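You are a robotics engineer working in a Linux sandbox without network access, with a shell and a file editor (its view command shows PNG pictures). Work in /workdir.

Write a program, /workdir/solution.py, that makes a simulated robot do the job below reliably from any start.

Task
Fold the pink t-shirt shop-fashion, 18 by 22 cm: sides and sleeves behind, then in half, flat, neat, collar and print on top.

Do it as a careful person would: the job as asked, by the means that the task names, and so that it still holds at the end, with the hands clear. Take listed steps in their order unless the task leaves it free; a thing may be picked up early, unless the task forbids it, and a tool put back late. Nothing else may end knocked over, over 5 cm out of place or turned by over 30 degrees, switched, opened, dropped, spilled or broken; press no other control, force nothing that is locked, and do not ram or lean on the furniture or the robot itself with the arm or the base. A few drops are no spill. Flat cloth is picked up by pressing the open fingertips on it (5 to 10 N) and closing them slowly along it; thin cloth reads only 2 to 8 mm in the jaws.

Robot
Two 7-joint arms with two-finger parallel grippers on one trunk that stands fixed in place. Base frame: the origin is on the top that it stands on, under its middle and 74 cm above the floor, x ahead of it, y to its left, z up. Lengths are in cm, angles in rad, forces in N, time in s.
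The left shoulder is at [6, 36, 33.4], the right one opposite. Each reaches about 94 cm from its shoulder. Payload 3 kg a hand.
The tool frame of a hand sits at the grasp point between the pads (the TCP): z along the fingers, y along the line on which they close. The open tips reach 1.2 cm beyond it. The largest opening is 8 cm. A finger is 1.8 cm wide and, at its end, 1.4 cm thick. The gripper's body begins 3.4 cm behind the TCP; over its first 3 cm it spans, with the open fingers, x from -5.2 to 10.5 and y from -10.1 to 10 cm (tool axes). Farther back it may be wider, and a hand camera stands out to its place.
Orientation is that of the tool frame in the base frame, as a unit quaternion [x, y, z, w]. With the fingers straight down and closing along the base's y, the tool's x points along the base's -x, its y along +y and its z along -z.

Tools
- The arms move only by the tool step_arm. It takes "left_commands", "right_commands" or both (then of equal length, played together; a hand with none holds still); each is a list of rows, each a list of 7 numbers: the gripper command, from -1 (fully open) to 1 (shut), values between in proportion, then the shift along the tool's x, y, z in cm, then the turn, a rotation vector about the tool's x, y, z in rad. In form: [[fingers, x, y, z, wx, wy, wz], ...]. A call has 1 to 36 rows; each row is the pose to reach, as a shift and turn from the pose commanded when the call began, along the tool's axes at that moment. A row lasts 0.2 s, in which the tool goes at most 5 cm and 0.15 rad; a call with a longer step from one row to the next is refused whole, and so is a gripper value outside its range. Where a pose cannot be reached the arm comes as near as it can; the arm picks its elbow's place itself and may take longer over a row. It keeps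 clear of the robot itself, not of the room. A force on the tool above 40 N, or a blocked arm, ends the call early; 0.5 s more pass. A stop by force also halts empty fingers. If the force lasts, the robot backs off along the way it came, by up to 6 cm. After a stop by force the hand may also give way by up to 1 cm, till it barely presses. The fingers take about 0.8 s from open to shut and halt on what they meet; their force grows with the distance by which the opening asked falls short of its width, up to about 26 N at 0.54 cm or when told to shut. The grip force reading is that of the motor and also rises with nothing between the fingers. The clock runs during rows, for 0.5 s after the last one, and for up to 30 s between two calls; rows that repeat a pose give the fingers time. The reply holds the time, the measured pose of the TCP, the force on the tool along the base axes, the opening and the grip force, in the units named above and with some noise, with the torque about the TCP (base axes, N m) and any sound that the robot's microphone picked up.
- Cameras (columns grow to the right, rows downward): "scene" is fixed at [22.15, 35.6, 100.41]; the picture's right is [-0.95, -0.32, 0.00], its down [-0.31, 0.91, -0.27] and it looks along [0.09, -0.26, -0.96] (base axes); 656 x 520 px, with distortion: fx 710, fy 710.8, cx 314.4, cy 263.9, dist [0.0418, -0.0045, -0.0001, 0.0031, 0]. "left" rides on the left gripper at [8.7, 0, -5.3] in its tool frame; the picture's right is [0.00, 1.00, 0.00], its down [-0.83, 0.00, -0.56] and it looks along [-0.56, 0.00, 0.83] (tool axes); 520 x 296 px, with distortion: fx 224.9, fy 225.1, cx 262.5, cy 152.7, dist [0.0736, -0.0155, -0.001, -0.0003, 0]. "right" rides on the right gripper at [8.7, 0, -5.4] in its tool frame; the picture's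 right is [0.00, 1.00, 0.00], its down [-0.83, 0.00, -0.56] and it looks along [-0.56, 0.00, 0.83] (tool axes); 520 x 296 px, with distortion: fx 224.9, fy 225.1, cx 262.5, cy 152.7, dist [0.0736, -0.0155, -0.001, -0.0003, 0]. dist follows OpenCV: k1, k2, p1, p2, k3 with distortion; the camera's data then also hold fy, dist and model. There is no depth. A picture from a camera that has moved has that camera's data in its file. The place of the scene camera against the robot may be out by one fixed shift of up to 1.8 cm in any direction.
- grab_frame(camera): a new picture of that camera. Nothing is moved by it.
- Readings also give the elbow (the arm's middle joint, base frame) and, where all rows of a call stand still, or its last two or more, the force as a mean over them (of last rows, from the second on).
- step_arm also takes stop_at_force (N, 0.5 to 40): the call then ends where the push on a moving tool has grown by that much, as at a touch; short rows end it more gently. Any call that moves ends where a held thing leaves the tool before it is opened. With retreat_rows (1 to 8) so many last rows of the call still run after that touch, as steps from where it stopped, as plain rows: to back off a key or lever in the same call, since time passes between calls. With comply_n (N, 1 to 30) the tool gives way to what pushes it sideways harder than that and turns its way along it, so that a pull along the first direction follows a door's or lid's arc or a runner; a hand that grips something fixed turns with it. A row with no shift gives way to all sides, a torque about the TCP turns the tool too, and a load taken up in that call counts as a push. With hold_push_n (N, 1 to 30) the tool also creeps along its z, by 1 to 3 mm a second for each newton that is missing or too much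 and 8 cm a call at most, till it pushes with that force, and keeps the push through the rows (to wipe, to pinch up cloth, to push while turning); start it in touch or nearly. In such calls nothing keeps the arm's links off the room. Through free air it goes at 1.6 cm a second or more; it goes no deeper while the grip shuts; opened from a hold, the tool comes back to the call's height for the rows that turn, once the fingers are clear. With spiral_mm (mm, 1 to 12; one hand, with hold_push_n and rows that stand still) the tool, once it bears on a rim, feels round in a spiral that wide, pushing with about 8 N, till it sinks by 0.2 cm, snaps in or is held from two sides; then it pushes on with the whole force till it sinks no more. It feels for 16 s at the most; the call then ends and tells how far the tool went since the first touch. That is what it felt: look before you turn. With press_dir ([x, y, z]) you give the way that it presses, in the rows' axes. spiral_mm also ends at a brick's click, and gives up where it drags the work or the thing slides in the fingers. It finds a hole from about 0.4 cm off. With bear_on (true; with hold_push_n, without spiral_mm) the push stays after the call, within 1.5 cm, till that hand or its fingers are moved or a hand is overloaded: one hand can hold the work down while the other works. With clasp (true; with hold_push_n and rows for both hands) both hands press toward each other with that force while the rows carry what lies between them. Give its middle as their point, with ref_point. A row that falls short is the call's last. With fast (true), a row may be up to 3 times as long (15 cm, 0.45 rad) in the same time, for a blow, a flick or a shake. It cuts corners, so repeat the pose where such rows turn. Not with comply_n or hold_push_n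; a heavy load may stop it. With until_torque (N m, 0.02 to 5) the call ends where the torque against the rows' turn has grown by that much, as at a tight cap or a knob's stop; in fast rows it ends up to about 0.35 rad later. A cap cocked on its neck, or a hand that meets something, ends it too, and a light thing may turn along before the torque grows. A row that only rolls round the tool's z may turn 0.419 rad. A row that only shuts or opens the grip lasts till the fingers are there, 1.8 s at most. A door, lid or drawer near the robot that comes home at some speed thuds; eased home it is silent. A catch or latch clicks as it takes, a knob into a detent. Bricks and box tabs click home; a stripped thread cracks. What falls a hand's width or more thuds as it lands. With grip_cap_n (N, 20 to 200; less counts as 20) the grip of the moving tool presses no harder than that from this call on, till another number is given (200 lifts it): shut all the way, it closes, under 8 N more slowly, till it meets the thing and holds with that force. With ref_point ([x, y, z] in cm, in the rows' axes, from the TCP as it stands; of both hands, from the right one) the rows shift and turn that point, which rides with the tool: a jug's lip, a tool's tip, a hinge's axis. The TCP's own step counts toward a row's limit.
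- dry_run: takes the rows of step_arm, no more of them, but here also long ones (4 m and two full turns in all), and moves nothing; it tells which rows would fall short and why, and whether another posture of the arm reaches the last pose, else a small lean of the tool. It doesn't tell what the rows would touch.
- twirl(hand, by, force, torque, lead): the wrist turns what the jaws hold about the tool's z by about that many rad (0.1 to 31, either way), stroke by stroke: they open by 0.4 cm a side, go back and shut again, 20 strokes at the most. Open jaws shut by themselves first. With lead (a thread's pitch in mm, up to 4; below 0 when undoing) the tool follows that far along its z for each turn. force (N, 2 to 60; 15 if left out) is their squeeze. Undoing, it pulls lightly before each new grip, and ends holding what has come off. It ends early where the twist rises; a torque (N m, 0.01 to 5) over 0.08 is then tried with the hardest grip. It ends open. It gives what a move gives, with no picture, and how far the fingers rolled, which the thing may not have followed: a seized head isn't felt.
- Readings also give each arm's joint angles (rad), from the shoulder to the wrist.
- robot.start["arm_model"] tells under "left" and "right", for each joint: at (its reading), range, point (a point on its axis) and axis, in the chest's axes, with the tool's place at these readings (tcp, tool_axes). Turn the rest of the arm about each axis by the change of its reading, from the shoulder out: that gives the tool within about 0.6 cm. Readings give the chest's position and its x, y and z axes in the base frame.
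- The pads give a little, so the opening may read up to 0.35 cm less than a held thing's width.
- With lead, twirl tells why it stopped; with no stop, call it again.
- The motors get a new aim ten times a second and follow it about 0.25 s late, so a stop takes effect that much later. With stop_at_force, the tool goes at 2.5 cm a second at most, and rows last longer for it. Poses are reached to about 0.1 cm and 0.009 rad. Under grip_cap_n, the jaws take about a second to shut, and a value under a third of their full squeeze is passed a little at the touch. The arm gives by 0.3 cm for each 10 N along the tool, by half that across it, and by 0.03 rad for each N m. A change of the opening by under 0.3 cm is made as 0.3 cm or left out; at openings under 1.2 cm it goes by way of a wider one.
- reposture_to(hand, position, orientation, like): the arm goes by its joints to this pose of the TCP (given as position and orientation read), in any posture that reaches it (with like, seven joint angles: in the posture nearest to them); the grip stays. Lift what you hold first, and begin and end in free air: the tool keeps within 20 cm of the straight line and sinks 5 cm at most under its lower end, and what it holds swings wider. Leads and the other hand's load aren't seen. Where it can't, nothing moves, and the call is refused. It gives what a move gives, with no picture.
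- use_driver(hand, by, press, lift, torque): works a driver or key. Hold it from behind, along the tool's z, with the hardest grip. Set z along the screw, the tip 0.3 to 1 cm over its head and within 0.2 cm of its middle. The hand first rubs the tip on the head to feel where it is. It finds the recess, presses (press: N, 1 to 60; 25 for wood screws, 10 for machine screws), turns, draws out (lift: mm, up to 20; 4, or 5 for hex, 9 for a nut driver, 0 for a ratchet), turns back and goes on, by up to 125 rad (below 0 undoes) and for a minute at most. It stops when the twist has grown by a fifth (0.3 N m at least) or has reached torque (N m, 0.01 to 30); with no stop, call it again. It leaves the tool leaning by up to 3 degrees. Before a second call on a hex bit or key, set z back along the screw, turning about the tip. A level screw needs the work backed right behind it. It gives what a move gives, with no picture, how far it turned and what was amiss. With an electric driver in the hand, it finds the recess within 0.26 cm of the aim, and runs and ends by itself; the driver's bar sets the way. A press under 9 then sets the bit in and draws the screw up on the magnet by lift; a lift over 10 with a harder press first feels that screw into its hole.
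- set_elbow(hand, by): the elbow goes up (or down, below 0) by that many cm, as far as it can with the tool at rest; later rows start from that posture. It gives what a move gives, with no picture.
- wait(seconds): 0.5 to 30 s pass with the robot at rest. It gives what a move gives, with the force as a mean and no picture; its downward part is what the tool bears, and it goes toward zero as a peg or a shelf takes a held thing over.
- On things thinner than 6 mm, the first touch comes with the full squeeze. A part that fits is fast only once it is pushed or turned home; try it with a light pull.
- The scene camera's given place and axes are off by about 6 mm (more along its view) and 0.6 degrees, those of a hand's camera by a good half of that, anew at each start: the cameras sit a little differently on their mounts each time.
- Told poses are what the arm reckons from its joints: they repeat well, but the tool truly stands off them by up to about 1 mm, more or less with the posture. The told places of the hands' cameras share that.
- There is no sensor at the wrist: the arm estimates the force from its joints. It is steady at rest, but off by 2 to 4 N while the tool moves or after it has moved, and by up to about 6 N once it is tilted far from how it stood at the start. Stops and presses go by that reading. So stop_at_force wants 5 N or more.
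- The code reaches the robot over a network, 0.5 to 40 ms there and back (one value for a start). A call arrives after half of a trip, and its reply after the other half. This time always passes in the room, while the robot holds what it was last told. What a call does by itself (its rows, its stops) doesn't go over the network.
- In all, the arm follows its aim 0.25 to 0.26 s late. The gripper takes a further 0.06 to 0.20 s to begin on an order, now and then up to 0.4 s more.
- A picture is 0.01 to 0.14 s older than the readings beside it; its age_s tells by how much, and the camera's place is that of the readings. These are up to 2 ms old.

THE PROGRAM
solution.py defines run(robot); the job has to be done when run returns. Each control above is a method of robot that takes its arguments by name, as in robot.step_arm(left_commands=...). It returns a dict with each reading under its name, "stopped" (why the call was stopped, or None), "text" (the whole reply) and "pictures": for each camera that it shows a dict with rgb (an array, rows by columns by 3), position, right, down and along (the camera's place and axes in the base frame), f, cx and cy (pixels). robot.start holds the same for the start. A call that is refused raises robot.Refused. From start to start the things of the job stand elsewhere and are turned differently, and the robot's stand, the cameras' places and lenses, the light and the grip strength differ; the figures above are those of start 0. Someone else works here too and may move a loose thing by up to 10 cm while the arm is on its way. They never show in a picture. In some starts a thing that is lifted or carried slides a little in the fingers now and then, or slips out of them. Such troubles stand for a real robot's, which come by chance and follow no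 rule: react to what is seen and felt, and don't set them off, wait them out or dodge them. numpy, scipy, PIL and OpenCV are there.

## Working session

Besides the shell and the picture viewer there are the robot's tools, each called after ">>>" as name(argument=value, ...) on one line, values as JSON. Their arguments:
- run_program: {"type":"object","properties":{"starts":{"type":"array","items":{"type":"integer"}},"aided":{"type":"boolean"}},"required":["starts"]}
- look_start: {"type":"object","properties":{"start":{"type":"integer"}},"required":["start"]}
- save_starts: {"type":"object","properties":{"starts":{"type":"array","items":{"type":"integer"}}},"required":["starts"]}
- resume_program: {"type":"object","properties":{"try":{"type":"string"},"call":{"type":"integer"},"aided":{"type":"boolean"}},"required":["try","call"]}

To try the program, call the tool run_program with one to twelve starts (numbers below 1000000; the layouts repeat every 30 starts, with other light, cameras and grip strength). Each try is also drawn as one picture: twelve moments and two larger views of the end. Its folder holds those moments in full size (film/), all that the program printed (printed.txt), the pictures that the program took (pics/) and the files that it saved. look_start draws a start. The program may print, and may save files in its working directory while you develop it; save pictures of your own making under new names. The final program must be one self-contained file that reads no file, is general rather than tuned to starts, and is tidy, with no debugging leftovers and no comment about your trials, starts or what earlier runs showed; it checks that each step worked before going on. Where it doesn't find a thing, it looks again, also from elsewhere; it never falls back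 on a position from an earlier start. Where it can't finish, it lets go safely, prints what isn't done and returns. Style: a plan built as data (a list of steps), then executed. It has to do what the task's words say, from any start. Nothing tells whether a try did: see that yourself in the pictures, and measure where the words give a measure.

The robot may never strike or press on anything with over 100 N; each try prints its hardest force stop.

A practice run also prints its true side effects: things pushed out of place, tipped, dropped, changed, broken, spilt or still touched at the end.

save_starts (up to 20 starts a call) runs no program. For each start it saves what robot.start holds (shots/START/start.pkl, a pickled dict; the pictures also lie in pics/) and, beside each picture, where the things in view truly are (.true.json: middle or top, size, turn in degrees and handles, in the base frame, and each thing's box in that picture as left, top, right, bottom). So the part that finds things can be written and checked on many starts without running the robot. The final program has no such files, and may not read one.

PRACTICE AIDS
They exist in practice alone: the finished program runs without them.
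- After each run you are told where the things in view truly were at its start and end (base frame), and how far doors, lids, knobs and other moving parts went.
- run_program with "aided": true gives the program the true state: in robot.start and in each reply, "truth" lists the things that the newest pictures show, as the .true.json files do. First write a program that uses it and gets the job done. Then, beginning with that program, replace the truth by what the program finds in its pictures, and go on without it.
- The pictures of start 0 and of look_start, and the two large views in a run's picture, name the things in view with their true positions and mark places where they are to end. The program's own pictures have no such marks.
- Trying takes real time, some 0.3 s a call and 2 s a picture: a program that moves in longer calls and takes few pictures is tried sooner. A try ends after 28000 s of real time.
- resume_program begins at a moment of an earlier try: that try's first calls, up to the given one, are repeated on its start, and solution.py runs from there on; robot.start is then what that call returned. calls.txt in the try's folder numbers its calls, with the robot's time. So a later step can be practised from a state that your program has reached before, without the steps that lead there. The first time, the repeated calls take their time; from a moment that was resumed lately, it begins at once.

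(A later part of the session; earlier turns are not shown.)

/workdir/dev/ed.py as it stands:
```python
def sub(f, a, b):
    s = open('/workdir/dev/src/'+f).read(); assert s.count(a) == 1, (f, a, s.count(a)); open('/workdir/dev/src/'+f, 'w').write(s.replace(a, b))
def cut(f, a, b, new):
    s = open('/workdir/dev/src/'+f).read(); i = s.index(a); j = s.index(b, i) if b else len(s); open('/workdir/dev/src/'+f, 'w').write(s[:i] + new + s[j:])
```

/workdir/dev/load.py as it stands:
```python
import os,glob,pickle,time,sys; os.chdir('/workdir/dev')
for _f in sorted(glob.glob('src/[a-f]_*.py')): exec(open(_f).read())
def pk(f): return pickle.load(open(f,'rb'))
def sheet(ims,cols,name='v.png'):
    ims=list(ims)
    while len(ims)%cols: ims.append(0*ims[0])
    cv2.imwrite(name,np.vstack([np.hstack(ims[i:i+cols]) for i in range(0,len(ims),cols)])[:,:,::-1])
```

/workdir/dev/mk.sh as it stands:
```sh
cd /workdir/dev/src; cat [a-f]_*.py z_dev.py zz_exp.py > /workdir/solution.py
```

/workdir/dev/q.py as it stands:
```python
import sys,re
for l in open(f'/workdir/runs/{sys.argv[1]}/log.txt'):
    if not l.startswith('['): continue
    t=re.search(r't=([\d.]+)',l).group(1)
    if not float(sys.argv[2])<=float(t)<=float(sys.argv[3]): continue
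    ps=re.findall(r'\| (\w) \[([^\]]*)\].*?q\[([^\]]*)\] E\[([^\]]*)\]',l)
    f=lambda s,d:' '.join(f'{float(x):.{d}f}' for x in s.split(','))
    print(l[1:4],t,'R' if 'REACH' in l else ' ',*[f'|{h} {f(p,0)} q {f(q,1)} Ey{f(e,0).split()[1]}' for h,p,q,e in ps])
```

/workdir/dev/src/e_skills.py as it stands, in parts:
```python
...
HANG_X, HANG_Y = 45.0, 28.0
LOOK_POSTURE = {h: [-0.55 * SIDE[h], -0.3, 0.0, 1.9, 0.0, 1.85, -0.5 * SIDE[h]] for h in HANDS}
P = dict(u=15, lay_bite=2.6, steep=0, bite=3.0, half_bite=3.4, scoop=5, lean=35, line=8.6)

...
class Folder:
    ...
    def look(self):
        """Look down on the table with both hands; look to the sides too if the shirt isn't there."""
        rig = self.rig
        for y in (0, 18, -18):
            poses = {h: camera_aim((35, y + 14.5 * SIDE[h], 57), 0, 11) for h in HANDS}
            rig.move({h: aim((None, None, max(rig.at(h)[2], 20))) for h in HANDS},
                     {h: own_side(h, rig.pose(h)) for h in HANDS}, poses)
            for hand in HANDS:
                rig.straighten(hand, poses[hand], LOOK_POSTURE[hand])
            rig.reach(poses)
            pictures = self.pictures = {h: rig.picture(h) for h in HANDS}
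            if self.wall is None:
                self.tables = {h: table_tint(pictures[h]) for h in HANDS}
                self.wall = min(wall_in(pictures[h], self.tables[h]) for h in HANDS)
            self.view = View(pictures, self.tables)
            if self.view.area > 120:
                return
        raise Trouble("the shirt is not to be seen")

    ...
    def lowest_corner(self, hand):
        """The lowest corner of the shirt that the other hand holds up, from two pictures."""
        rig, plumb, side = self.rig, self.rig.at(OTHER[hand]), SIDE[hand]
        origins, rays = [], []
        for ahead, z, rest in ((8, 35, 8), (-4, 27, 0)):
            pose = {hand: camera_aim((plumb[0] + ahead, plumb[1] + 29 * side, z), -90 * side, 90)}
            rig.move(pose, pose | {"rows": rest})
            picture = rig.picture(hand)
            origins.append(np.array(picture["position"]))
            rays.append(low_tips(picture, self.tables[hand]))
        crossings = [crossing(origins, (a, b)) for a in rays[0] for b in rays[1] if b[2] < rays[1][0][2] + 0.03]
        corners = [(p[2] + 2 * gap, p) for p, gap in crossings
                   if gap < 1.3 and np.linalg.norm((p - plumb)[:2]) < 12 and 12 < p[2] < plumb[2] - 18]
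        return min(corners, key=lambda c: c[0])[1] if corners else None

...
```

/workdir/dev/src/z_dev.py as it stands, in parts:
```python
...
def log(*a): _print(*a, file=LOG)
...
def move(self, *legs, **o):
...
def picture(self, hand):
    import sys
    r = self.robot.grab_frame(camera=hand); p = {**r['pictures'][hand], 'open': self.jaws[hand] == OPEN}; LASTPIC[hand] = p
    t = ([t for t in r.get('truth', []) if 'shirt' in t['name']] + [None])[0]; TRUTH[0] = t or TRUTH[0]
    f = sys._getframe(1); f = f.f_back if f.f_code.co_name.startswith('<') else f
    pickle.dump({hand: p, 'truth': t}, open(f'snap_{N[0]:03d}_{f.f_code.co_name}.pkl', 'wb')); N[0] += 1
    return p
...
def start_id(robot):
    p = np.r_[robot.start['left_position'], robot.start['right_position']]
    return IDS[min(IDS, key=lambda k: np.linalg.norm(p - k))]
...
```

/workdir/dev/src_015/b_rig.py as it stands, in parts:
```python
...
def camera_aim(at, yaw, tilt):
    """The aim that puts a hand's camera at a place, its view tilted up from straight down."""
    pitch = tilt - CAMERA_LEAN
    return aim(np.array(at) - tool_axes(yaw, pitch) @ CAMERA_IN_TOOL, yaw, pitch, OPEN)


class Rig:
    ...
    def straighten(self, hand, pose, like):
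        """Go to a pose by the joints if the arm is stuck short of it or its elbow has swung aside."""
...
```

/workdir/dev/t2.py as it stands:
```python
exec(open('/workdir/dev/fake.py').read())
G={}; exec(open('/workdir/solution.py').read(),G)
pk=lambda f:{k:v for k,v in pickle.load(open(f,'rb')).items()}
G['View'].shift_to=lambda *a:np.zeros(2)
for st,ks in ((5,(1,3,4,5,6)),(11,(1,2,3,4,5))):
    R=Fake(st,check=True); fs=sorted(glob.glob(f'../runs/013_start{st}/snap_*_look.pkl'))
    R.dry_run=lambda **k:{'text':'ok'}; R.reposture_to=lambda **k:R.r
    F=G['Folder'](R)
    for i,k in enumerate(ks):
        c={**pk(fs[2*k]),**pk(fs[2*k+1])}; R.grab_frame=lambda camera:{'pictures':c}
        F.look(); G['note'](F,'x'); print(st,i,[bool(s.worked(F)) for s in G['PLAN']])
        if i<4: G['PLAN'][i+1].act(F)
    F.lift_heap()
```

```bash
cd /workdir; python dev/q.py 018_start9 50 75 | cut -c1-150; echo; python dev/q.py 018_start5 12 90 | grep -v loo | awk '{print}' | cut -d'|' -f1,3 | uniq -f2 | cut -c1-100
```

```text
mv] 50.8   |l 45 -2 54 -75 50 -0 q 0.7 -0.4 -0.0 2.2 0.8 0.7 -1.1 Ey39 |r 45 -28 60 45 20 0 q 0.6 -0.7 -0.3 2.1 -0.1 1.4 -0.4 Ey-46
mv] 52.1   |l 45 -2 54 -75 50 -0 q 0.7 -0.4 -0.0 2.2 0.8 0.7 -1.1 Ey39 |r 45 -28 60 45 20 0 q 0.6 -0.7 -0.3 2.1 -0.1 1.4 -0.4 Ey-46
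mv] 53.4   |l 45 8 68 -55 45 -0 q 0.4 -0.6 0.1 2.0 0.4 1.0 -0.6 Ey40 |r 48 -34 60 45 20 0 q 0.6 -0.6 -0.5 2.0 -0.1 1.4 -0.6 Ey-46
mv] 55.5   |l 45 28 75 -40 45 -0 q 0.3 -0.7 -0.2 1.9 0.3 1.2 -0.6 Ey41 |r 50 -22 42 70 40 -0 q 1.0 -0.7 -0.7 2.5 0.2 0.7 -1.1 Ey-52
mv] 57.5   |l 45 28 75 -40 45 -0 q 0.3 -0.7 -0.2 1.9 0.3 1.2 -0.6 Ey41 |r 53 8 39 90 56 0 q 2.4 -0.4 -1.6 2.1 0.8 0.5 -1.5 Ey-38
mv] 59.6   |l 45 28 75 -40 45 -0 q 0.3 -0.7 -0.2 1.9 0.3 1.2 -0.6 Ey41 |r 53 8 39 90 56 -0 q 2.4 -0.4 -1.6 2.1 0.8 0.5 -1.5 Ey-38
mv] 61.1   |l 45 28 75 -40 45 -0 q 0.3 -0.7 -0.2 1.9 0.3 1.2 -0.6 Ey41 |r 41 8 31 90 56 -0 q 2.3 -0.6 -1.4 2.4 1.0 0.1 -1.7 Ey-42
mv] 61.8   |l 45 28 75 -40 45 -0 q 0.3 -0.7 -0.2 1.9 0.3 1.2 -0.6 Ey41 |r 41 8 31 90 56 -0 q 2.3 -0.6 -1.4 2.4 1.0 0.1 -1.7 Ey-42
mv] 63.7 R |l 45 28 75 -40 45 -0 q 0.3 -0.7 -0.2 1.9 0.3 1.2 -0.6 Ey41 |r 48 22 23 90 81 0 q 2.9 -1.6 -1.7 2.0 0.3 -0.2 -1.9 Ey-37
mv] 64.5 R |l 45 28 75 -40 45 -0 q 0.3 -0.7 -0.2 1.9 0.3 1.2 -0.6 Ey41 |r 48 22 23 90 81 0 q 2.9 -1.6 -1.7 2.0 0.3 -0.2 -1.8 Ey-37
mv] 65.8   |l 45 28 75 -40 45 -0 q 0.3 -0.7 -0.2 1.9 0.3 1.2 -0.6 Ey41 |r 48 22 23 90 81 0 q 2.9 -1.6 -1.7 2.0 0.3 -0.2 -1.8 Ey-37
mv] 66.5   |l 45 28 75 -40 45 -0 q 0.3 -0.7 -0.2 1.9 0.3 1.2 -0.6 Ey41 |r 48 22 23 90 81 0 q 2.9 -1.6 -1.7 2.0 0.3 -0.2 -1.8 Ey-37
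mv] 68.8   |l 45 28 60 -45 20 0 q 0.3 -0.6 -0.1 2.1 0.1 1.4 -0.6 Ey40 |r 45 2 54 75 50 -0 q 1.4 -0.5 -0.6 2.3 0.3 0.6 -0.7 Ey-46
mv] 70.3   |l 45 28 60 -45 20 0 q 0.3 -0.6 -0.1 2.1 0.1 1.4 -0.6 Ey40 |r 45 2 54 75 50 -0 q 1.4 -0.5 -0.6 2.3 0.3 0.6 -0.8 Ey-46
mv] 71.8   |l 48 34 60 -45 20 0 q 0.3 -0.5 -0.2 2.0 0.1 1.4 -0.7 Ey40 |r 45 -8 68 55 45 0 q 1.0 -0.6 -0.3 2.0 0.0 0.9 -0.3 Ey-47
mv] 73.9   |l 50 22 42 -70 40 -0 q 0.6 -0.5 -0.4 2.5 0.5 0.8 -1.3 Ey44 |r 45 -28 75 40 45 0 q 0.8 -0.8 -0.4 1.9 -0.1 1.2 -0.3 Ey-51

mv] 14.8   |r 53 8 39 90 56 -0 q 1.6 0.1 -1.0 2.0 1.3 0.9 -1.8 Ey-28
mv] 18.2   |r 41 8 31 90 56 0 q 1.8 -0.1 -0.9 2.4 1.5 0.5 -2.0 Ey-34
mv] 19.0   |r 41 8 31 90 56 -0 q 1.8 -0.1 -0.9 2.4 1.5 0.5 -2.0 Ey-34
mv] 20.5   |r 49 24 30 90 87 -0 q 1.5 0.6 -0.8 1.9 2.4 1.2 -2.3 Ey-14
mv] 21.9   |r 49 33 30 90 87 -0 q 1.5 0.8 -0.7 1.6 2.4 1.1 -2.2 Ey-10
mv] 23.2   |r 49 33 30 90 87 0 q 1.5 0.8 -0.7 1.6 2.5 1.1 -2.2 Ey-10
mv] 27.0   |r 45 2 54 75 50 -0 q 1.3 -0.5 -0.5 2.2 0.4 0.6 -0.8 Ey-44
mv] 29.8   |r 45 -8 68 55 45 0 q 0.9 -0.6 -0.3 2.0 0.1 0.9 -0.3 Ey-46
mv] 31.9   |r 45 -28 75 40 45 -0 q 0.8 -0.8 -0.4 1.9 -0.0 1.2 -0.3 Ey-49
mv] 44.7   |r 45 -28 75 80 45 -0 q 1.2 -0.7 -0.7 1.6 0.2 1.6 -0.9 Ey-52
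mv] 47.6   |r 45 -28 75 -0 45 -0 q 0.4 -0.7 -0.0 1.9 -0.3 1.2 0.3 Ey-41
mv] 49.3   |r 45 -28 75 40 45 -0 q 0.7 -0.7 -0.4 1.9 -0.0 1.2 -0.3 Ey-49
mv] 52.2   |r 45 -28 60 45 20 0 q 0.7 -0.7 -0.4 2.1 -0.1 1.4 -0.4 Ey-48
mv] 55.5   |r 48 -34 60 45 20 0 q 0.7 -0.6 -0.5 2.0 -0.1 1.4 -0.5 Ey-48
mv] 57.6   |r 50 -22 42 70 40 0 q 1.0 -0.7 -0.8 2.5 0.1 0.7 -1.0 Ey-53
mv] 59.7   |r 53 8 39 90 55 0 q 2.4 -0.5 -1.6 2.1 0.5 0.4 -1.3 Ey-41
mv] 61.8   |r 53 8 39 90 56 -0 q 2.4 -0.6 -1.6 2.1 0.5 0.4 -1.4 Ey-42
mv] 63.1   |r 41 8 31 90 56 -0 q 2.3 -0.7 -1.4 2.5 0.6 0.0 -1.4 Ey-44
mv] 63.9   |r 41 8 31 90 56 0 q 2.3 -0.7 -1.4 2.5 0.6 0.0 -1.4 Ey-44
mv] 65.6   |r 44 13 22 90 87 0 q 2.5 -1.7 -1.7 2.4 0.0 -0.2 -1.8 Ey-47
mv] 67.6   |r 44 22 22 90 87 0 q 2.8 -1.7 -1.7 2.1 -0.2 -0.3 -1.6 Ey-38
mv] 72.1   |r 45 2 54 75 50 0 q 1.6 -0.6 -0.7 2.3 0.1 0.5 -0.6 Ey-48
mv] 75.7   |r 45 -8 68 55 45 -0 q 1.2 -0.6 -0.4 2.0 -0.1 0.9 -0.2 Ey-49
mv] 78.0   |r 45 -28 75 40 45 0 q 1.0 -0.8 -0.5 1.9 -0.2 1.2 -0.2 Ey-53
```

```bash
cd /workdir/dev; python - <<'E'
from ed import *
cut('e_skills.py', "LOOK_POSTURE = {", "P = dict", """TOP_VIEW_POSTURE = [0.55, -0.25, 0.0, 1.9, 0.2, 1.85, 0.5]
SIDE_VIEW_POSTURE = [0.55, 0.1, 0.1, 2.0, 1.25, 0.85, -1.8]
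""")
sub('e_skills.py', "LOOK_POSTURE[hand]", "TOP_VIEW_POSTURE")
cut('e_skills.py', "        origins, rays = [], []", "            picture = rig.picture(hand)", """        poses = [camera_aim((plumb[0] + ahead, plumb[1] + 29 * side, z), -90 * side, 90) for ahead, z in ((8, 35), (-4, 27))]
        rig.straighten(hand, poses[0], SIDE_VIEW_POSTURE)
        origins, rays = [], []
        for pose, rest in zip(poses, (6, 0)):
            rig.move({hand: pose}, {hand: pose, "rows": rest})
""")
E
sh mk.sh
```

```text
(no output)
```

>>> run_program(starts=[0,1,5,14,23,9], aided=true)

```text
start 0: the program ran to its end; ended at 104 s after 69 calls; force stops 0; side effects: none; picture: runs/019_start0/film.png
truly, at the start (base frame, cm): pink t-shirt middle [28.0, 33.8, 2.2], its own corners (two of the hem, then the upper outer ends) [[31.8, 29.7, 0.3], [27.3, 34.0, 0.2], [32.9, 38.8, 0.1], [18.4, 26.1, 0.2]], the middle of its top edge [23.3, 37.1, 0.2], 22% lying open; gear clock leaflet middle [50.3, 76.5, 9.3], turned -90.0 degrees
truly, at the end (base frame, cm): pink t-shirt middle [28.0, 33.8, 2.2], its own corners (two of the hem, then the upper outer ends) [[31.8, 29.7, 0.3], [27.3, 34.0, 0.2], [32.9, 38.8, 0.1], [18.4, 26.1, 0.2]], the middle of its top edge [23.3, 37.1, 0.2], 22% lying open
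{'run': 48, 'q6': 0.6, 'low': 48, 'cat': 47, 'rea': 50}

start 1: the program ran to its end; ended at 100 s after 68 calls; force stops 0; side effects: none; picture: runs/019_start1/film.png
truly, at the start (base frame, cm): pink t-shirt middle [29.2, 36.5, 2.2], its own corners (two of the hem, then the upper outer ends) [[33.5, 32.9, 0.3], [28.5, 36.6, 0.2], [33.5, 42.1, 0.1], [20.7, 27.7, 0.2]], the middle of its top edge [24.1, 39.2, 0.2], 22% lying open
truly, at the end (base frame, cm): pink t-shirt middle [29.2, 36.5, 2.2], its own corners (two of the hem, then the upper outer ends) [[33.5, 32.9, 0.3], [28.5, 36.6, 0.2], [33.5, 42.1, 0.1], [20.7, 27.7, 0.2]], the middle of its top edge [24.1, 39.2, 0.2], 22% lying open
{'run': 42, 'q6': 0.6, 'low': 40, 'cat': 39, 'rea': 42}

start 5: the program ran to its end; ended at 95 s after 63 calls; force stops 0; side effects: none; picture: runs/019_start5/film.png
truly, at the start (base frame, cm): pink t-shirt middle [25.8, 23.6, 2.2], its own corners (two of the hem, then the upper outer ends) [[28.3, 18.6, 0.3], [25.2, 24.0, 0.2], [31.9, 27.1, 0.1], [14.5, 18.8, 0.2]], the middle of its top edge [22.2, 28.1, 0.2], 22% lying open; gear clock leaflet middle [55.4, 71.5, 9.3], turned -90.0 degrees
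truly, at the end (base frame, cm): pink t-shirt middle [25.8, 23.6, 2.2], its own corners (two of the hem, then the upper outer ends) [[28.3, 18.6, 0.3], [25.2, 24.0, 0.2], [31.9, 27.1, 0.1], [14.5, 18.8, 0.2]], the middle of its top edge [22.2, 28.1, 0.2], 22% lying open
{'run': 48, 'q6': 0.6, 'low': 48, 'cat': 48, 'rea': 51}

start 14: the program ran to its end; ended at 99 s after 62 calls; force stops 0; side effects: none; picture: runs/019_start14/film.png
truly, at the start (base frame, cm): pink t-shirt middle [25.0, 52.8, 2.2], its own corners (two of the hem, then the upper outer ends) [[25.1, 47.2, 0.3], [24.6, 53.4, 0.2], [32.0, 53.3, 0.1], [12.7, 53.3, 0.2]], the middle of its top edge [23.6, 58.4, 0.2], 22% lying open
truly, at the end (base frame, cm): pink t-shirt middle [25.0, 52.8, 2.2], its own corners (two of the hem, then the upper outer ends) [[25.1, 47.2, 0.3], [24.6, 53.4, 0.2], [32.0, 53.3, 0.1], [12.7, 53.3, 0.2]], the middle of its top edge [23.6, 58.4, 0.2], 22% lying open
{'run': 41, 'q6': 0.6, 'low': 39, 'cat': 39, 'rea': 41}

start 23: the program ran to its end; ended at 107 s after 69 calls; force stops 0; side effects: none; picture: runs/019_start23/film.png
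truly, at the start (base frame, cm): pink t-shirt middle [31.9, 46.4, 2.2], its own corners (two of the hem, then the upper outer ends) [[34.8, 41.7, 0.3], [31.3, 46.7, 0.2], [37.6, 50.4, 0.1], [21.0, 40.7, 0.2]], the middle of its top edge [27.9, 50.5, 0.2], 22% lying open
truly, at the end (base frame, cm): pink t-shirt middle [31.9, 46.4, 2.2], its own corners (two of the hem, then the upper outer ends) [[34.8, 41.7, 0.3], [31.3, 46.7, 0.2], [37.6, 50.4, 0.1], [21.0, 40.7, 0.2]], the middle of its top edge [27.9, 50.5, 0.2], 22% lying open
{'run': 49, 'q6': 0.59, 'low': 49, 'cat': 47, 'rea': 51}

start 9: the program ran to its end; ended at 97 s after 62 calls; force stops 0; side effects: none; picture: runs/019_start9/film.png
truly, at the start (base frame, cm): pink t-shirt middle [37.9, 26.1, 2.2], its own corners (two of the hem, then the upper outer ends) [[39.8, 20.8, 0.3], [37.4, 26.5, 0.2], [44.4, 28.8, 0.1], [26.1, 22.8, 0.1]], the middle of its top edge [34.9, 31.0, 0.2], 22% lying open; gear clock leaflet middle [60.4, 76.5, 9.3], turned -90.0 degrees
truly, at the end (base frame, cm): pink t-shirt middle [37.9, 26.1, 2.2], its own corners (two of the hem, then the upper outer ends) [[39.8, 20.8, 0.3], [37.4, 26.5, 0.2], [44.4, 28.8, 0.1], [26.1, 22.8, 0.1]], the middle of its top edge [34.9, 31.0, 0.2], 22% lying open
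{'run': 42, 'q6': 0.6, 'low': 39, 'cat': 39, 'rea': 41}
```

```bash
cd /workdir/dev; cat > src/zz_exp.py <<'E'


def before(robot):
    n = start_id(robot); CAP[0] = 270
    P.update(u=(16.5, 15.5)[n % 2], lay_bite=2.5); log('PARAMS', n, P)
def after(robot, F): pass
E
sh mk.sh; python t2.py 2>&1 | tail -5; rm -f snap_* hold_* top_* end_*
```

```text
11 0 [True, False, False, False, False]
11 1 [True, True, False, False, False]
11 2 [False, False, True, False, False]
11 3 [False, False, False, True, False]
11 4 [False, False, False, False, True]
```

>>> run_program(starts=[0,30,14,18,23,1,5,8,10,15,26,12], aided=true)

```text
start 0: the program ran to its end; ended at 212 s after 124 calls; force stops 0; side effects: none; picture: runs/020_start0/film.png
truly, at the start (base frame, cm): pink t-shirt middle [28.0, 33.8, 2.2], its own corners (two of the hem, then the upper outer ends) [[31.8, 29.7, 0.3], [27.3, 34.0, 0.2], [32.9, 38.8, 0.1], [18.4, 26.1, 0.2]], the middle of its top edge [23.3, 37.1, 0.2], 22% lying open; gear clock leaflet middle [50.3, 76.5, 9.3], turned -90.0 degrees
truly, at the end (base frame, cm): pink t-shirt middle [40.5, -2.0, 2.1], its own corners (two of the hem, then the upper outer ends) [[52.8, 1.0, 0.6], [47.8, -7.6, 0.2], [41.6, -4.8, 0.1], [32.4, 1.0, 4.9]], the middle of its top edge [37.1, 6.5, 1.9], 30% lying open
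spread ! spread CAP

start 30: the program ran to its end; ended at 273 s after 163 calls; force stops 4, the hardest at 84 N; side effects: none; picture: runs/020_start30/film.png
truly, at the start (base frame, cm): pink t-shirt middle [28.0, 33.8, 2.2], its own corners (two of the hem, then the upper outer ends) [[31.8, 29.7, 0.3], [27.3, 34.0, 0.2], [32.9, 38.8, 0.1], [18.4, 26.1, 0.2]], the middle of its top edge [23.3, 37.1, 0.2], 22% lying open
truly, at the end (base frame, cm): pink t-shirt middle [34.9, 0.6, 0.8], its own corners (two of the hem, then the upper outer ends) [[16.1, -4.7, 2.0], [12.6, 4.4, 1.8], [44.6, -3.9, 2.0], [46.3, 4.5, 2.4]], the middle of its top edge [54.5, -0.2, 0.2], 49% lying open
! spread spread lay side1 side2 ! half ! half ! half CAP

start 14: the program ran to its end; ended at 239 s after 153 calls; force stops 0; side effects: none; picture: runs/020_start14/film.png
truly, at the start (base frame, cm): pink t-shirt middle [25.0, 52.8, 2.2], its own corners (two of the hem, then the upper outer ends) [[25.1, 47.2, 0.3], [24.6, 53.4, 0.2], [32.0, 53.3, 0.1], [12.7, 53.3, 0.2]], the middle of its top edge [23.6, 58.4, 0.2], 22% lying open
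truly, at the end (base frame, cm): pink t-shirt middle [41.2, -1.1, 1.4], its own corners (two of the hem, then the upper outer ends) [[29.5, -2.8, 0.6], [30.0, 2.5, 1.4], [42.3, -4.4, 2.4], [44.2, -4.7, 1.3]], the middle of its top edge [30.2, 0.0, 1.8], 27% lying open
spread spread lay side1 side2 half

start 18: the program ran to its end; ended at 211 s after 122 calls; force stops 0; side effects: none; picture: runs/020_start18/film.png
truly, at the start (base frame, cm): pink t-shirt middle [29.6, 32.8, 2.2], its own corners (two of the hem, then the upper outer ends) [[33.6, 28.9, 0.3], [28.9, 32.9, 0.2], [34.1, 38.1, 0.1], [20.5, 24.4, 0.2]], the middle of its top edge [24.6, 35.7, 0.2], 22% lying open; gear clock leaflet middle [60.3, 76.5, 9.3], turned -90.0 degrees
truly, at the end (base frame, cm): pink t-shirt middle [33.2, 0.3, 0.7], its own corners (two of the hem, then the upper outer ends) [[26.6, 26.5, 2.9], [45.1, 4.8, 3.5], [28.3, -24.9, 0.6], [46.4, 9.6, 0.1]], the middle of its top edge [40.3, -14.1, 0.3], 51% lying open
spread spread spread CAP

start 23: the program ran to its end; ended at 261 s after 163 calls; force stops 0; side effects: none; picture: runs/020_start23/film.png
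truly, at the start (base frame, cm): pink t-shirt middle [31.9, 46.4, 2.2], its own corners (two of the hem, then the upper outer ends) [[34.8, 41.7, 0.3], [31.3, 46.7, 0.2], [37.6, 50.4, 0.1], [21.0, 40.7, 0.2]], the middle of its top edge [27.9, 50.5, 0.2], 22% lying open
truly, at the end (base frame, cm): pink t-shirt middle [39.4, -0.7, 1.5], its own corners (two of the hem, then the upper outer ends) [[28.9, -1.2, 1.4], [29.5, 3.6, 1.4], [39.9, -4.1, 1.3], [39.7, 1.9, 0.5]], the middle of its top edge [28.7, 0.3, 1.4], 25% lying open
spread spread lay side1 side2 half

start 1: the program ran to its end; ended at 304 s after 189 calls; force stops 0; side effects: none; picture: runs/020_start1/film.png
truly, at the start (base frame, cm): pink t-shirt middle [29.2, 36.5, 2.2], its own corners (two of the hem, then the upper outer ends) [[33.5, 32.9, 0.3], [28.5, 36.6, 0.2], [33.5, 42.1, 0.1], [20.7, 27.7, 0.2]], the middle of its top edge [24.1, 39.2, 0.2], 22% lying open
truly, at the end (base frame, cm): pink t-shirt middle [38.6, 1.1, 1.6], its own corners (two of the hem, then the upper outer ends) [[29.2, -3.8, 1.5], [28.1, 2.8, 1.3], [39.0, -1.6, 2.2], [36.9, -1.6, 1.7]], the middle of its top edge [28.3, 1.3, 3.1], 24% lying open
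spread spread lay side1 side2 half

start 5: the program ran to its end; ended at 179 s after 105 calls; force stops 0; side effects: none; picture: runs/020_start5/film.png
truly, at the start (base frame, cm): pink t-shirt middle [25.8, 23.6, 2.2], its own corners (two of the hem, then the upper outer ends) [[28.3, 18.6, 0.3], [25.2, 24.0, 0.2], [31.9, 27.1, 0.1], [14.5, 18.8, 0.2]], the middle of its top edge [22.2, 28.1, 0.2], 22% lying open; gear clock leaflet middle [55.4, 71.5, 9.3], turned -90.0 degrees
truly, at the end (base frame, cm): pink t-shirt middle [43.5, -0.6, 2.4], its own corners (two of the hem, then the upper outer ends) [[37.7, 1.3, 0.2], [31.2, -0.1, 0.9], [43.1, -5.7, 2.2], [54.5, 7.1, 0.2]], the middle of its top edge [42.2, -1.7, 0.2], 23% lying open
spread ! spread CAP

start 8: the program ran to its end; ended at 161 s after 85 calls; force stops 0; side effects: none; picture: runs/020_start8/film.png
truly, at the start (base frame, cm): pink t-shirt middle [29.0, 20.4, 2.2], its own corners (two of the hem, then the upper outer ends) [[30.4, 15.0, 0.3], [28.6, 20.9, 0.2], [35.8, 22.4, 0.1], [16.9, 18.3, 0.2]], the middle of its top edge [26.5, 25.6, 0.2], 22% lying open; gear clock leaflet middle [55.4, 71.5, 9.3], turned -90.0 degrees
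truly, at the end (base frame, cm): pink t-shirt middle [30.7, -1.7, 1.4], its own corners (two of the hem, then the upper outer ends) [[26.4, 22.6, 2.0], [27.9, 18.4, 2.8], [35.9, -9.2, 0.1], [41.1, -4.8, 0.3]], the middle of its top edge [29.8, -23.5, 2.2], 35% lying open
spread CAP

start 10: the program ran to its end; ended at 163 s after 95 calls; force stops 0; side effects: none; picture: runs/020_start10/film.png
truly, at the start (base frame, cm): pink t-shirt middle [28.5, 25.3, 2.2], its own corners (two of the hem, then the upper outer ends) [[32.3, 21.3, 0.3], [27.8, 25.5, 0.2], [33.3, 30.4, 0.1], [19.0, 17.4, 0.1]], the middle of its top edge [23.7, 28.5, 0.2], 22% lying open; gear clock leaflet middle [55.3, 71.5, 9.3], turned -90.0 degrees
truly, at the end (base frame, cm): pink t-shirt middle [33.5, -2.1, 0.8], its own corners (two of the hem, then the upper outer ends) [[44.8, 4.6, 2.1], [25.2, 24.2, 0.4], [49.9, 7.0, 0.4], [27.5, -26.1, 0.5]], the middle of its top edge [39.7, -16.4, 0.4], 52% lying open
spread spread CAP

start 15: the program ran to its end; ended at 235 s after 141 calls; force stops 0; side effects: none; picture: runs/020_start15/film.png
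truly, at the start (base frame, cm): pink t-shirt middle [29.0, 29.6, 2.2], its own corners (two of the hem, then the upper outer ends) [[33.2, 25.9, 0.3], [28.3, 29.7, 0.2], [33.3, 35.1, 0.1], [20.3, 20.9, 0.2]], the middle of its top edge [23.9, 32.3, 0.2], 22% lying open; gear clock leaflet middle [55.4, 71.5, 9.3], turned -90.0 degrees
truly, at the end (base frame, cm): pink t-shirt middle [41.4, -0.2, 0.5], its own corners (two of the hem, then the upper outer ends) [[21.4, -17.8, 0.9], [17.5, 13.9, 1.0], [51.4, 23.8, 1.0], [55.7, -19.7, 1.0]], the middle of its top edge [59.7, -1.0, 0.2], 90% lying open
spread spread lay lay lay CAP

start 26: the program ran to its end; ended at 239 s after 133 calls; force stops 0; side effects: none; picture: runs/020_start26/film.png
truly, at the start (base frame, cm): pink t-shirt middle [29.0, 20.0, 2.2], its own corners (two of the hem, then the upper outer ends) [[32.0, 15.3, 0.3], [28.4, 20.4, 0.2], [34.7, 24.1, 0.1], [18.2, 14.1, 0.2]], the middle of its top edge [24.9, 24.1, 0.2], 22% lying open; gear clock leaflet middle [55.3, 71.5, 9.3], turned -90.0 degrees
truly, at the end (base frame, cm): pink t-shirt middle [38.8, 1.6, 0.4], its own corners (two of the hem, then the upper outer ends) [[16.6, 17.4, 1.1], [15.5, -11.5, 0.5], [46.4, -21.7, 1.1], [50.9, 24.7, 0.9]], the middle of its top edge [58.1, 0.2, 0.2], 95% lying open
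spread spread spread lay CAP

start 12: the program ran to its end; ended at 178 s after 117 calls; force stops 0; side effects: none; picture: runs/020_start12/film.png
truly, at the start (base frame, cm): pink t-shirt middle [30.8, 43.1, 2.2], its own corners (two of the hem, then the upper outer ends) [[32.4, 37.8, 0.3], [30.3, 43.6, 0.2], [37.4, 45.5, 0.1], [18.8, 40.4, 0.2]], the middle of its top edge [28.0, 48.2, 0.2], 22% lying open; gear clock leaflet middle [60.3, 86.5, 9.3], turned -90.0 degrees
truly, at the end (base frame, cm): pink t-shirt middle [39.8, 2.2, 1.4], its own corners (two of the hem, then the upper outer ends) [[29.8, -1.6, 1.2], [29.5, 3.3, 1.1], [38.1, -1.1, 2.2], [45.8, -4.8, 1.6]], the middle of its top edge [29.5, -1.1, 1.3], 25% lying open
spread lay side1 side2 half
```

```bash
cd /workdir/dev; cat spr.py; python spr.py 020 | cut -c1-260
```

```text
import sys,re,glob,ast,numpy as np
run=sys.argv[1]; N=['hemA','hemB','slvA','slvB']
for d in sorted(glob.glob(f'../runs/{run}_start*'),key=lambda d:int(d.split('start')[-1])):
    out=[]; L=open(d+'/log.txt').read().split('\n'); on=False; last=None
    for l in L:
        if l.startswith('[lift_heap]') and not on: on=True; out.append('\n   ')
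        if not on: continue
        m=re.findall(r'\| ([lr]) (\[.*?\]) F\[.*?\] o([\d.]+)',l)
        if m: last={h:(np.array(eval(p)[:3]),float(o)) for h,p,o in m}
        if l.startswith('corner'):
            c,t=eval('('+l[7:].replace('] [[','], [[').replace('False ','False, ').replace('] None','], None')+')')
            if t is None: out.append('c?' if c is False else f'c z{c[2]:.0f}'); continue
            t=np.array(t); hold=max(last.values(),key=lambda v:v[0][2])[0]; k=np.linalg.norm(t-hold,axis=1); s=f'[hold {N[k.argmin()]}@{k.min():.0f} low {N[t[:,2].argmin()]} z{t[:,2].min():.0f}'
            if c is False: out.append(s+' none]')
            else: e=np.linalg.norm(t-c,axis=1); out.append(s+f' pick {N[e.argmin()]} e{e.min():.1f} z{c[2]:.0f}]')
        if l.startswith('[catch') and max(v[1] for v in last.values())<2: out.append('o%.2f'%min(last.values(),key=lambda v:v[0][2])[1])
        if l.startswith('TROUBLE'): out.append(l[:50])
        if l.startswith('LOOK'): on=False; out.append('=> '+' '.join(l.split()[1:4])+' '+re.search(r'print [\d.]+',l)[0]+(' y'+re.search(r'fits \[([\d.]+)',l)[1] if 'fits' in l else ''))
    print(d.split('start')[-1],*out)
0 
    [hold hemA@8 low slvA z27 pick slvB e8.4 z25] o0.35 [hold slvA@17 low hemA z34 pick hemA e0.5 z34] o0.40 [hold slvA@17 low hemA z34 pick hemA e0.8 z34] o0.40 [hold slvA@17 low hemA z34 none] [hold slvA@17 low hemA z34 pick hemA e0.5 z34] o0.48 [hold slvA@1
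    [hold slvB@1 low hemB z16 none] [hold slvB@1 low hemB z15 none] [hold slvB@1 low hemB z15 none] [hold slvB@1 low hemB z15 none] [hold slvB@1 low hemB z15 none] TROUBLE spread the shirt out: the hanging shirt's  => spread area 433 print 0.0 y3.76
1 
    [hold hemA@7 low slvA z27 pick slvB e7.3 z26] o0.37 [hold slvA@16 low hemA z34 none] [hold slvA@16 low hemA z34 pick hemA e0.6 z34] o0.31 [hold hemA@1 low slvA z27 pick slvA e2.3 z27] o0.00 [hold hemA@1 low slvA z27 none] [hold hemA@1 low slvA z27 pick slv
    [hold slvB@3 low hemB z20 pick hemB e1.0 z19] [hold slvB@3 low hemB z28 pick hemB e1.2 z27] o0.27 [hold hemB@1 low slvB z27 pick slvB e3.8 z27] o0.27 => spread area 1019 print 0.0 y0.37
5 
    [hold hemA@9 low slvA z28 pick slvB e4.3 z28] o0.47 [hold slvA@17 low hemA z35 pick hemA e1.4 z34] o0.28 [hold hemA@2 low slvA z28 pick slvA e2.1 z29] o0.22 => spread area 856 print 0.0 y1.67 
    [hold slvB@1 low hemB z15 none] [hold slvB@1 low hemB z15 none] [hold slvB@0 low hemB z15 pick hemB e1.6 z15] [hold slvB@1 low hemB z23 pick hemB e1.3 z23] o0.25 [hold hemB@3 low slvB z27 pick slvB e2.0 z28] o0.00 [hold hemB@3 low slvB z27 pick slvB e1.1 z
8 
    [hold hemA@9 low slvA z26 pick slvB e7.4 z25] o0.43 [hold slvB@7 low hemB z39 pick hemB e1.7 z39] o0.51 [hold slvB@7 low hemB z39 pick hemB e0.8 z39] o0.75 [hold slvB@7 low hemB z39 pick hemB e1.8 z38] o0.44 [hold hemB@2 low slvB z39 pick slvB e10.3 z37] o
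10 
    [hold slvB@8 low slvA z23 pick hemB e9.1 z21] [hold slvB@8 low slvA z32 pick slvA e1.0 z31] o0.47 [hold slvA@2 low hemA z28 pick hemA e0.9 z28] o0.28 => spread area 966 print 29.2 y0.53 
    [hold slvB@8 low hemB z20 pick hemB e10.8 z15] [hold slvB@8 low hemB z28 pick hemB e1.2 z28] o0.31 [hold hemB@1 low slvB z28 none] [hold hemB@1 low slvB z28 none] [hold hemB@1 low slvB z28 pick slvB e2.8 z28] o0.43 => spread area 798 print 0.0 y1.0
12 
    [hold slvA@15 low slvB z25 pick slvB e0.3 z25] o0.25 [hold slvB@2 low hemB z27 pick hemB e0.6 z27] o0.25 => spread area 1029 print 0.0 y0.43
14 
    [hold slvA@8 low slvB z33 pick slvB e0.9 z33] o0.32 [hold slvB@1 low hemB z28 pick hemB e0.8 z29] o0.26 => spread area 730 print 0.0 y1.2 
    [hold slvA@4 low hemA z20 pick hemA e0.9 z20] [hold slvA@4 low hemA z29 pick hemA e1.5 z28] o0.32 [hold hemA@2 low slvA z29 pick slvA e0.9 z29] o0.26 => spread area 902 print 0.0 y0.58
15 
    [hold hemA@10 low slvA z29 none] [hold hemA@10 low slvA z29 pick slvA e0.8 z29] o0.25 [hold slvA@2 low hemA z27 pick hemA e0.5 z27] o0.25 => spread area 1082 print 27.1 y0.42 
    [hold slvB@9 low hemB z19 pick hemB e1.1 z19] [hold slvB@9 low hemB z28 pick hemB e1.0 z27] o0.20 [hold hemB@1 low slvB z27 pick slvB e2.2 z27] o0.00 [hold hemB@1 low slvB z26 pick slvB e1.8 z26] o0.25 => spread area 892 print 0.0 y0.53
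18 
    [hold hemA@8 low slvA z26 pick slvB e10.8 z24] o0.37 [hold slvA@16 low hemA z34 pick hemA e0.5 z34] o0.27 [hold hemA@3 low slvA z28 pick slvA e2.3 z28] o0.22 => spread area 561 print 0.0 y1.84 
    [hold slvB@2 low slvA z35 pick slvA e7.6 z31] o0.46 [hold slvA@8 low hemA z30 pick hemA e0.7 z30] o0.24 => spread area 598 print 0.0 y2.19 
    [hold slvA@11 low hemA z18 pick hemA e1.3 z18] [hold slvA@11 low hemA z27 pick hemA e1.1 z26] o0.29 [hold hemA@2 low slvA z27 pick slvA e2.3 z27] o0.24 => spread area 735 print 0.0 y0.94
23 
    [hold slvA@14 low slvB z27 pick slvB e1.1 z26] o0.23 [hold slvB@2 low hemB z27 pick hemB e0.7 z27] o0.23 => spread area 887 print 0.0 y0.95 
    [hold slvA@5 low hemA z20 pick hemA e1.3 z20] [hold slvA@5 low hemA z28 pick hemA e0.6 z28] o0.21 [hold hemA@1 low slvA z28 pick slvA e0.8 z28] o0.00 [hold hemA@1 low slvA z28 pick slvA e0.3 z28] o0.19 => spread area 886 print 0.0 y0.48
26 
    [hold slvB@7 low hemB z24 pick slvA e2.0 z23] o0.26 [hold slvA@1 low hemA z26 pick hemA e0.7 z26] o0.26 => spread area 974 print 23.4 y0.44 
    [hold slvB@9 low hemB z20 pick hemB e0.2 z20] [hold slvB@9 low hemB z27 pick hemB e0.5 z28] o0.26 [hold hemB@2 low slvB z27 pick slvB e1.7 z27] o0.22 => spread area 778 print 0.0 y1.07 
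    [hold slvA@8 low hemA z22 pick hemA e1.0 z22] [hold slvA@8 low hemA z30 pick hemA e0.8 z30] o0.35 [hold hemA@2 low slvA z28 pick slvA e0.5 z28] o0.29 => spread area 942 print 0.0 y0.34
30 
    [hold hemA@7 low slvA z28 pick slvB e4.4 z25] o0.38 [hold slvA@16 low hemA z34 pick hemA e0.7 z35] o0.25 [hold hemA@2 low slvA z29 pick slvA e1.7 z29] o0.30 TROUBLE spread the shirt out: stopped in row 5 (ri => spread area 812 print 0.0 y1.38 
    [hold slvB@2 low hemB z18 pick hemB e0.4 z18] [hold slvB@2 low hemB z26 pick hemB e0.7 z26] o0.23 [hold hemB@2 low slvB z27 pick slvB e0.7 z28] o0.23 => spread area 1113 print 0.0 y0.27
```

```bash
cd /workdir/dev; grep -h -E "TROUBLE|stopped|force" ../runs/020_start*/log.txt | cut -c1-250 | head -30; cat tops.py sd.py | head -60
```

```text
TROUBLE spread the shirt out: the hanging shirt's corner could not be caught
[release] t=74.8 real=719 stopped in row 5 (right hand): the force on the tool passed its limit at 40 N (the reading  | l [23.9, 24.0, 5.7, -39.7, -27.3, 0.1] F[-0.8, 2.3, -0.1] o3.55 g0.1 q[-0.1, 0.0, 0.7, 3.0, -0.1, 0.6, 0.0] E[14.1, 31.6, 64.7] | 
TROUBLE spread the shirt out: stopped in row 5 (right hand): the force on the tool passed its limit at 40 N (the readings are from after the stop); the commanded pose is now the measured one
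[approach] t=235.6 real=1468 stopped in row 15 (left hand): the force on the tool passed its limit at 84 N (the reading  | l [54.8, 14.8, 31.4, -88.8, -1.1, -2.3] F[-2.9, 1.0, -1.0] o8.0 g0.0 q[-0.5, -0.0, 0.9, 2.1, 0.0, 1.1, -1.1] E[13.3, 32.6, 65.0
TROUBLE fold it in half: stopped in row 15 (left hand): the force on the tool passed its limit at 84 N (the readings are from after the stop); the commanded pose is now the measured one
[approach] t=250.1 real=1487 stopped in row 15 (left hand): the force on the tool passed its limit at 40 N (the reading  | l [54.6, 15.0, 31.5, -86.2, -1.9, -4.4] F[-1.2, 1.1, 0.3] o8.0 g0.1 q[-0.3, 0.0, 0.7, 2.1, 0.0, 1.1, -1.1] E[13.8, 32.8, 64.9] 
TROUBLE fold it in half: stopped in row 15 (left hand): the force on the tool passed its limit at 40 N (the readings are from after the stop); the commanded pose is now the measured one
[approach] t=264.3 real=1503 stopped in row 15 (left hand): the force on the tool passed its limit at 57 N (the reading  | l [54.6, 14.8, 31.6, -87.3, -1.6, -4.0] F[-1.2, 1.1, -0.3] o8.0 g0.0 q[-0.4, 0.0, 0.8, 2.1, 0.0, 1.1, -1.1] E[13.7, 32.8, 65.0]
TROUBLE fold it in half: stopped in row 15 (left hand): the force on the tool passed its limit at 57 N (the readings are from after the stop); the commanded pose is now the measured one
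[spread] t=161.4 real=1178 stopped in row 4 (right hand): the held thing left the tool; the commanded pose is now the  | l [45.7, 26.9, 64.4, -69.6, 40.0, -0.1] F[0.0, 0.3, -0.3] o0.25 g21.0 q[0.3, -0.6, -0.2, 2.0, 0.5, 1.4, -1.1] E[-4.1, 41.3, 64.0]
TROUBLE spread the shirt out: stopped in row 4 (right hand): the held thing left the tool; the commanded pose is now the measured one
import sys,glob,cv2,numpy as np
# tops.py run cols scale [pattern] [starts]
run,cols,sc=sys.argv[1],int(sys.argv[2]),float(sys.argv[3]); pat=sys.argv[4] if len(sys.argv)>4 else '*'; st=sys.argv[5:]
ims=[]
for d in sorted(glob.glob(f'/workdir/runs/{run}_start*'),key=lambda d:int(d.split('start')[-1])):
    s=d.split('start')[-1]
    if st and s not in st: continue
    for f in sorted(glob.glob(d+f'/top_{pat}.png')):
        if 'top_00' in f and pat=='*': continue
        o=cv2.imread(f); im=np.vstack([o[:18,120:410],o[64:,130:420]]); im=cv2.resize(im,None,fx=sc,fy=sc,interpolation=cv2.INTER_CUBIC)
        cv2.putText(im,s+':'+f.split('top_')[-1][:2],(3,im.shape[0]-5),0,.5,(0,0,255),2); ims.append(im)
while len(ims)%cols: ims.append(0*ims[0])
cv2.imwrite('/workdir/dev/v.png',np.vstack([np.hstack(ims[i:i+cols]) for i in range(0,len(ims),cols)]))
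exec(open('/workdir/dev/load.py').read())
# sd.py cols run start:pair ...
cols,run=int(sys.argv[1]),sys.argv[2]; ims=[]
for a in sys.argv[3:]:
    s,k=a.split(':'); k=int(k); d=f'../runs/{run}_start{s}/'; fs=sorted(glob.glob(d+'snap_*_lowest_corner.pkl'))[2*k:2*k+2]
    T={}
    for f in sorted(glob.glob(d+'snap_*_look.pkl'))[:2]:
        x=pk(f); x.pop('truth'); (h,p),=x.items(); T[h]=table_tint(p)
    for f in fs:
        x=pk(f); t=x.pop('truth'); (h,p),=x.items(); im=cv2.resize(p['rgb'],None,fx=2,fy=2,interpolation=cv2.INTER_CUBIC)
        for r in low_tips(p,T[h]): cv2.circle(im,tuple((2*pixels_of(p,np.array(p['position'])+r)).astype(int).tolist()),9,(0,255,0),2)
        if t:
            for i,c in enumerate(t['own_corners']): u=tuple((2*pixels_of(p,np.array(c))).astype(int).tolist()); cv2.circle(im,u,5,[(0,255,255),(0,0,255),(255,255,0),(255,0,0)][i],-1)
        im=cv2.resize(im[::-1,::-1],None,fx=.45,fy=.45,interpolation=cv2.INTER_AREA); cv2.putText(im,a,(5,20),0,.6,(255,0,0),2); ims.append(im)
sheet(ims,cols)
```

```bash
cd /workdir/dev; python tops.py 020 7 0.9 '*spread'; python spr.py 015 | cut -c1-230; python spr.py 014 | cut -c1-230
```

```text
0 
    [hold hemA@15 low slvA z28 pick slvA e8.0 z22] o0.33 [hold slvB@18 low hemB z40 pick hemA e13.5 z32] o0.20 [hold hemB@11 low slvB z37 pick slvB e8.8 z31] o0.29 => spread area 679 print 0.0 y1.77 
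    [hold hemA@13 low slvA z29 pick slvA e9.7 z28] o0.55 [hold slvA@1 low hemA z34 pick hemA e4.0 z33] o0.31 [hold slvA@1 low hemA z34 pick hemA e2.8 z33] o0.33 [hold slvA@1 low hemA z34 pick hemA e3.0 z33] o0.33 [hold hemA@0 low 
1 
    [hold hemB@15 low slvB z30 pick slvB e0.6 z31] o0.27 [hold slvB@2 low hemB z27 pick hemB e0.8 z27] o0.24 => spread area 973 print 0.0 y0.32
2 
    [hold hemB@12 low slvB z28 pick slvB e1.1 z29] o0.43 [hold slvB@3 low hemB z28 pick hemB e0.8 z29] o0.25 => spread area 1082 print 0.0 y0.35
13 
    [hold hemB@12 low slvB z29 pick slvB e0.7 z29] o0.26 [hold slvB@1 low hemB z27 pick hemB e0.7 z27] o0.26 => spread area 1052 print 0.0 y0.48
14 
    TROUBLE spread the shirt out: stopped in row 4 (ri => spread area 248 print 0.0 y6.06 
    [hold slvA@9 low hemA z23 pick hemA e1.5 z23] o0.29 [hold hemA@2 low slvA z27 pick slvA e0.5 z28] o0.26 => spread area 986 print 0.0 y0.58
15 
    [hold hemB@19 low slvB z29 pick slvB e0.5 z30] o0.25 [hold slvB@3 low hemB z28 pick hemB e0.8 z28] o0.25 => spread area 1060 print 0.0 y0.44
16 
    [hold hemA@8 low slvB z32 pick slvB e0.9 z32] o0.22 [hold slvB@3 low hemB z27 pick hemB e2.2 z28] o0.26 => spread area 945 print 0.0 y0.46
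17 
    [hold hemA@15 low slvB z31 pick slvB e0.8 z32] o0.29 [hold slvB@2 low hemB z27 pick hemB e0.2 z27] o0.25 => spread area 956 print 0.0 y0.37
18 
    [hold hemA@15 low slvA z30 pick slvB e7.2 z25] o0.42 [hold slvA@17 low hemA z34 pick hemA e3.2 z33] o0.50 [hold slvA@17 low hemA z34 pick hemA e2.9 z32] o0.42 [hold slvA@17 low hemA z34 pick hemA e2.4 z32] o0.35 [hold hemA@2 l
19 
    [hold hemB@16 low slvB z30 pick slvB e0.8 z31] o0.25 [hold slvB@2 low hemB z28 pick hemB e0.6 z28] o0.27 => spread area 1034 print 0.0 y0.41
21 
    [hold hemB@15 low slvB z30 pick slvB e0.7 z30] o0.25 [hold slvB@3 low hemB z26 pick hemB e1.5 z26] o0.27 => spread area 1043 print 0.0 y0.3
23 
    TROUBLE spread the shirt out: stopped in row 2 (ri => spread area 313 print 2.2 y4.61 
    [hold hemB@9 low slvB z35 pick hemA e6.5 z35] o0.21 [hold slvB@2 low hemB z28 pick hemB e1.1 z28] o0.00 [hold slvB@2 low hemB z28 pick hemB e0.7 z28] o0.34 [hold slvB@2 low hemB z25 pick hemB e0.9 z25] o0.23 => spread area 874
    [hold slvA@9 low hemA z22 pick hemA e1.0 z22] [hold slvA@9 low hemA z31 pick hemA e1.2 z30] o0.21 [hold hemA@2 low slvA z27 pick slvA e0.7 z28] o0.27 => spread area 714 print 0.0 y1.12
0 
    [hold hemA@15 low slvA z29 pick slvA e8.1 z28] o0.37 [hold slvB@3 low hemB z39 pick hemB e3.1 z38] o0.22 [hold hemB@12 low slvB z34 pick slvA e10.5 z32] o0.46 [hold hemB@12 low slvB z33 pick slvA e10.8 z32] o0.44 [hold hemB@12
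    [hold slvA@5 low hemB z37 pick hemB e5.3 z32] o0.29 [hold hemB@7 low slvB z38 pick slvB e9.0 z31] o0.26 => spread area 735 print 5.8 y1.69
1 
    [hold hemA@8 low slvB z33 pick slvB e4.3 z34] o0.24 [hold slvB@3 low hemB z28 pick slvA e1.4 z30] o0.24 => spread area 987 print 0.0 y1.39 
    [hold hemA@10 low slvA z27 pick slvA e1.8 z26] o0.17 [hold slvA@3 low hemA z24 pick hemA e8.5 z24] o0.20 => spread area 947 print 0.0 y0.63
2 
    [hold hemB@13 low slvB z28 pick slvB e1.1 z28] o0.25 [hold slvB@1 low hemB z28 pick slvA e0.2 z31] o0.29 => spread area 1053 print 0.0 y1.83 
    TROUBLE the left hand has no cloth => spread_trouble area 1051 print 0.0 y1.87 
    TROUBLE the left hand has no cloth => spread_trouble area 1052 print 0.0 y1.87 
    TROUBLE the left hand has no cloth => spread_trouble area 1053 print 0.0 y1.82
3 
    [hold hemB@15 low slvB z29 pick slvB e1.2 z30] o0.18 [hold slvB@3 low hemB z24 pick hemB e3.5 z25] o0.22 => spread area 919 print 0.0 y0.6
4 
    [hold hemA@14 low slvB z31 pick slvB e1.3 z30] o0.23 [hold slvB@2 low hemB z27 pick hemB e2.5 z27] o0.39 [hold slvB@2 low hemB z26 pick hemB e1.5 z27] o0.00 [hold slvB@2 low hemB z26 pick hemB e0.8 z27] o0.27 => spread area 94
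5 
    [hold slvA@16 low slvB z30 pick slvB e1.5 z30] o0.25 [hold slvB@2 low hemB z28 pick hemB e1.7 z28] o0.25 => spread area 876 print 0.0 y0.47
6 
    [hold hemB@13 low slvB z29 pick slvB e2.1 z29] o0.23 [hold slvB@3 low hemB z27 pick hemB e1.0 z27] o0.34 [hold slvB@3 low hemB z26 pick hemB e1.1 z26] o0.38 [hold slvB@3 low hemB z26 pick hemB e1.0 z26] o0.40 => spread area 50
    [hold hemA@8 low slvA z22 pick slvA e1.4 z22] o0.00 [hold hemA@8 low slvA z22 pick slvA e1.6 z22] o0.00 [hold hemA@7 low slvA z22 pick slvA e1.9 z22] [hold hemA@7 low slvA z30 pick slvA e1.8 z30] o0.23 [hold slvA@2 low hemA z2
7 
    [hold hemB@17 low slvB z29 pick slvB e1.3 z29] o0.23 [hold slvB@3 low hemB z28 pick hemB e3.4 z29] o0.23 => spread area 874 print 0.0 y0.51
8 
    [hold hemB@14 low slvB z29 pick slvB e0.5 z29] o0.27 [hold slvB@2 low hemB z28 pick hemB e4.6 z28] o0.08 [hold slvB@2 low hemB z28 pick hemB e0.7 z28] o0.00 [hold slvB@2 low hemB z28 pick slvA e1.2 z30] o0.26 => spread area 10
    [hold hemB@11 low slvB z28 pick slvB e1.0 z29] o0.26 [hold slvB@2 low hemB z27 pick hemB e2.0 z27] o0.23 => spread area 1002 print 0.0 y0.39
9 
    [hold hemA@8 low slvB z32 pick slvB e1.3 z33] o0.24 [hold slvB@2 low hemB z27 pick hemB e2.6 z27] o0.19 => spread area 1032 print 0.0 y0.44
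10 
    [hold hemB@15 low slvB z30 pick slvB e1.6 z31] o0.25 [hold slvB@3 low hemB z28 pick hemB e2.2 z28] o0.25 => spread area 1100 print 0.0 y0.54
11 
    [hold hemB@15 low slvB z30 pick slvB e1.9 z30] o0.26 [hold slvB@3 low hemB z27 pick hemB e2.2 z28] o0.26 => spread area 914 print 0.0 y0.51
```

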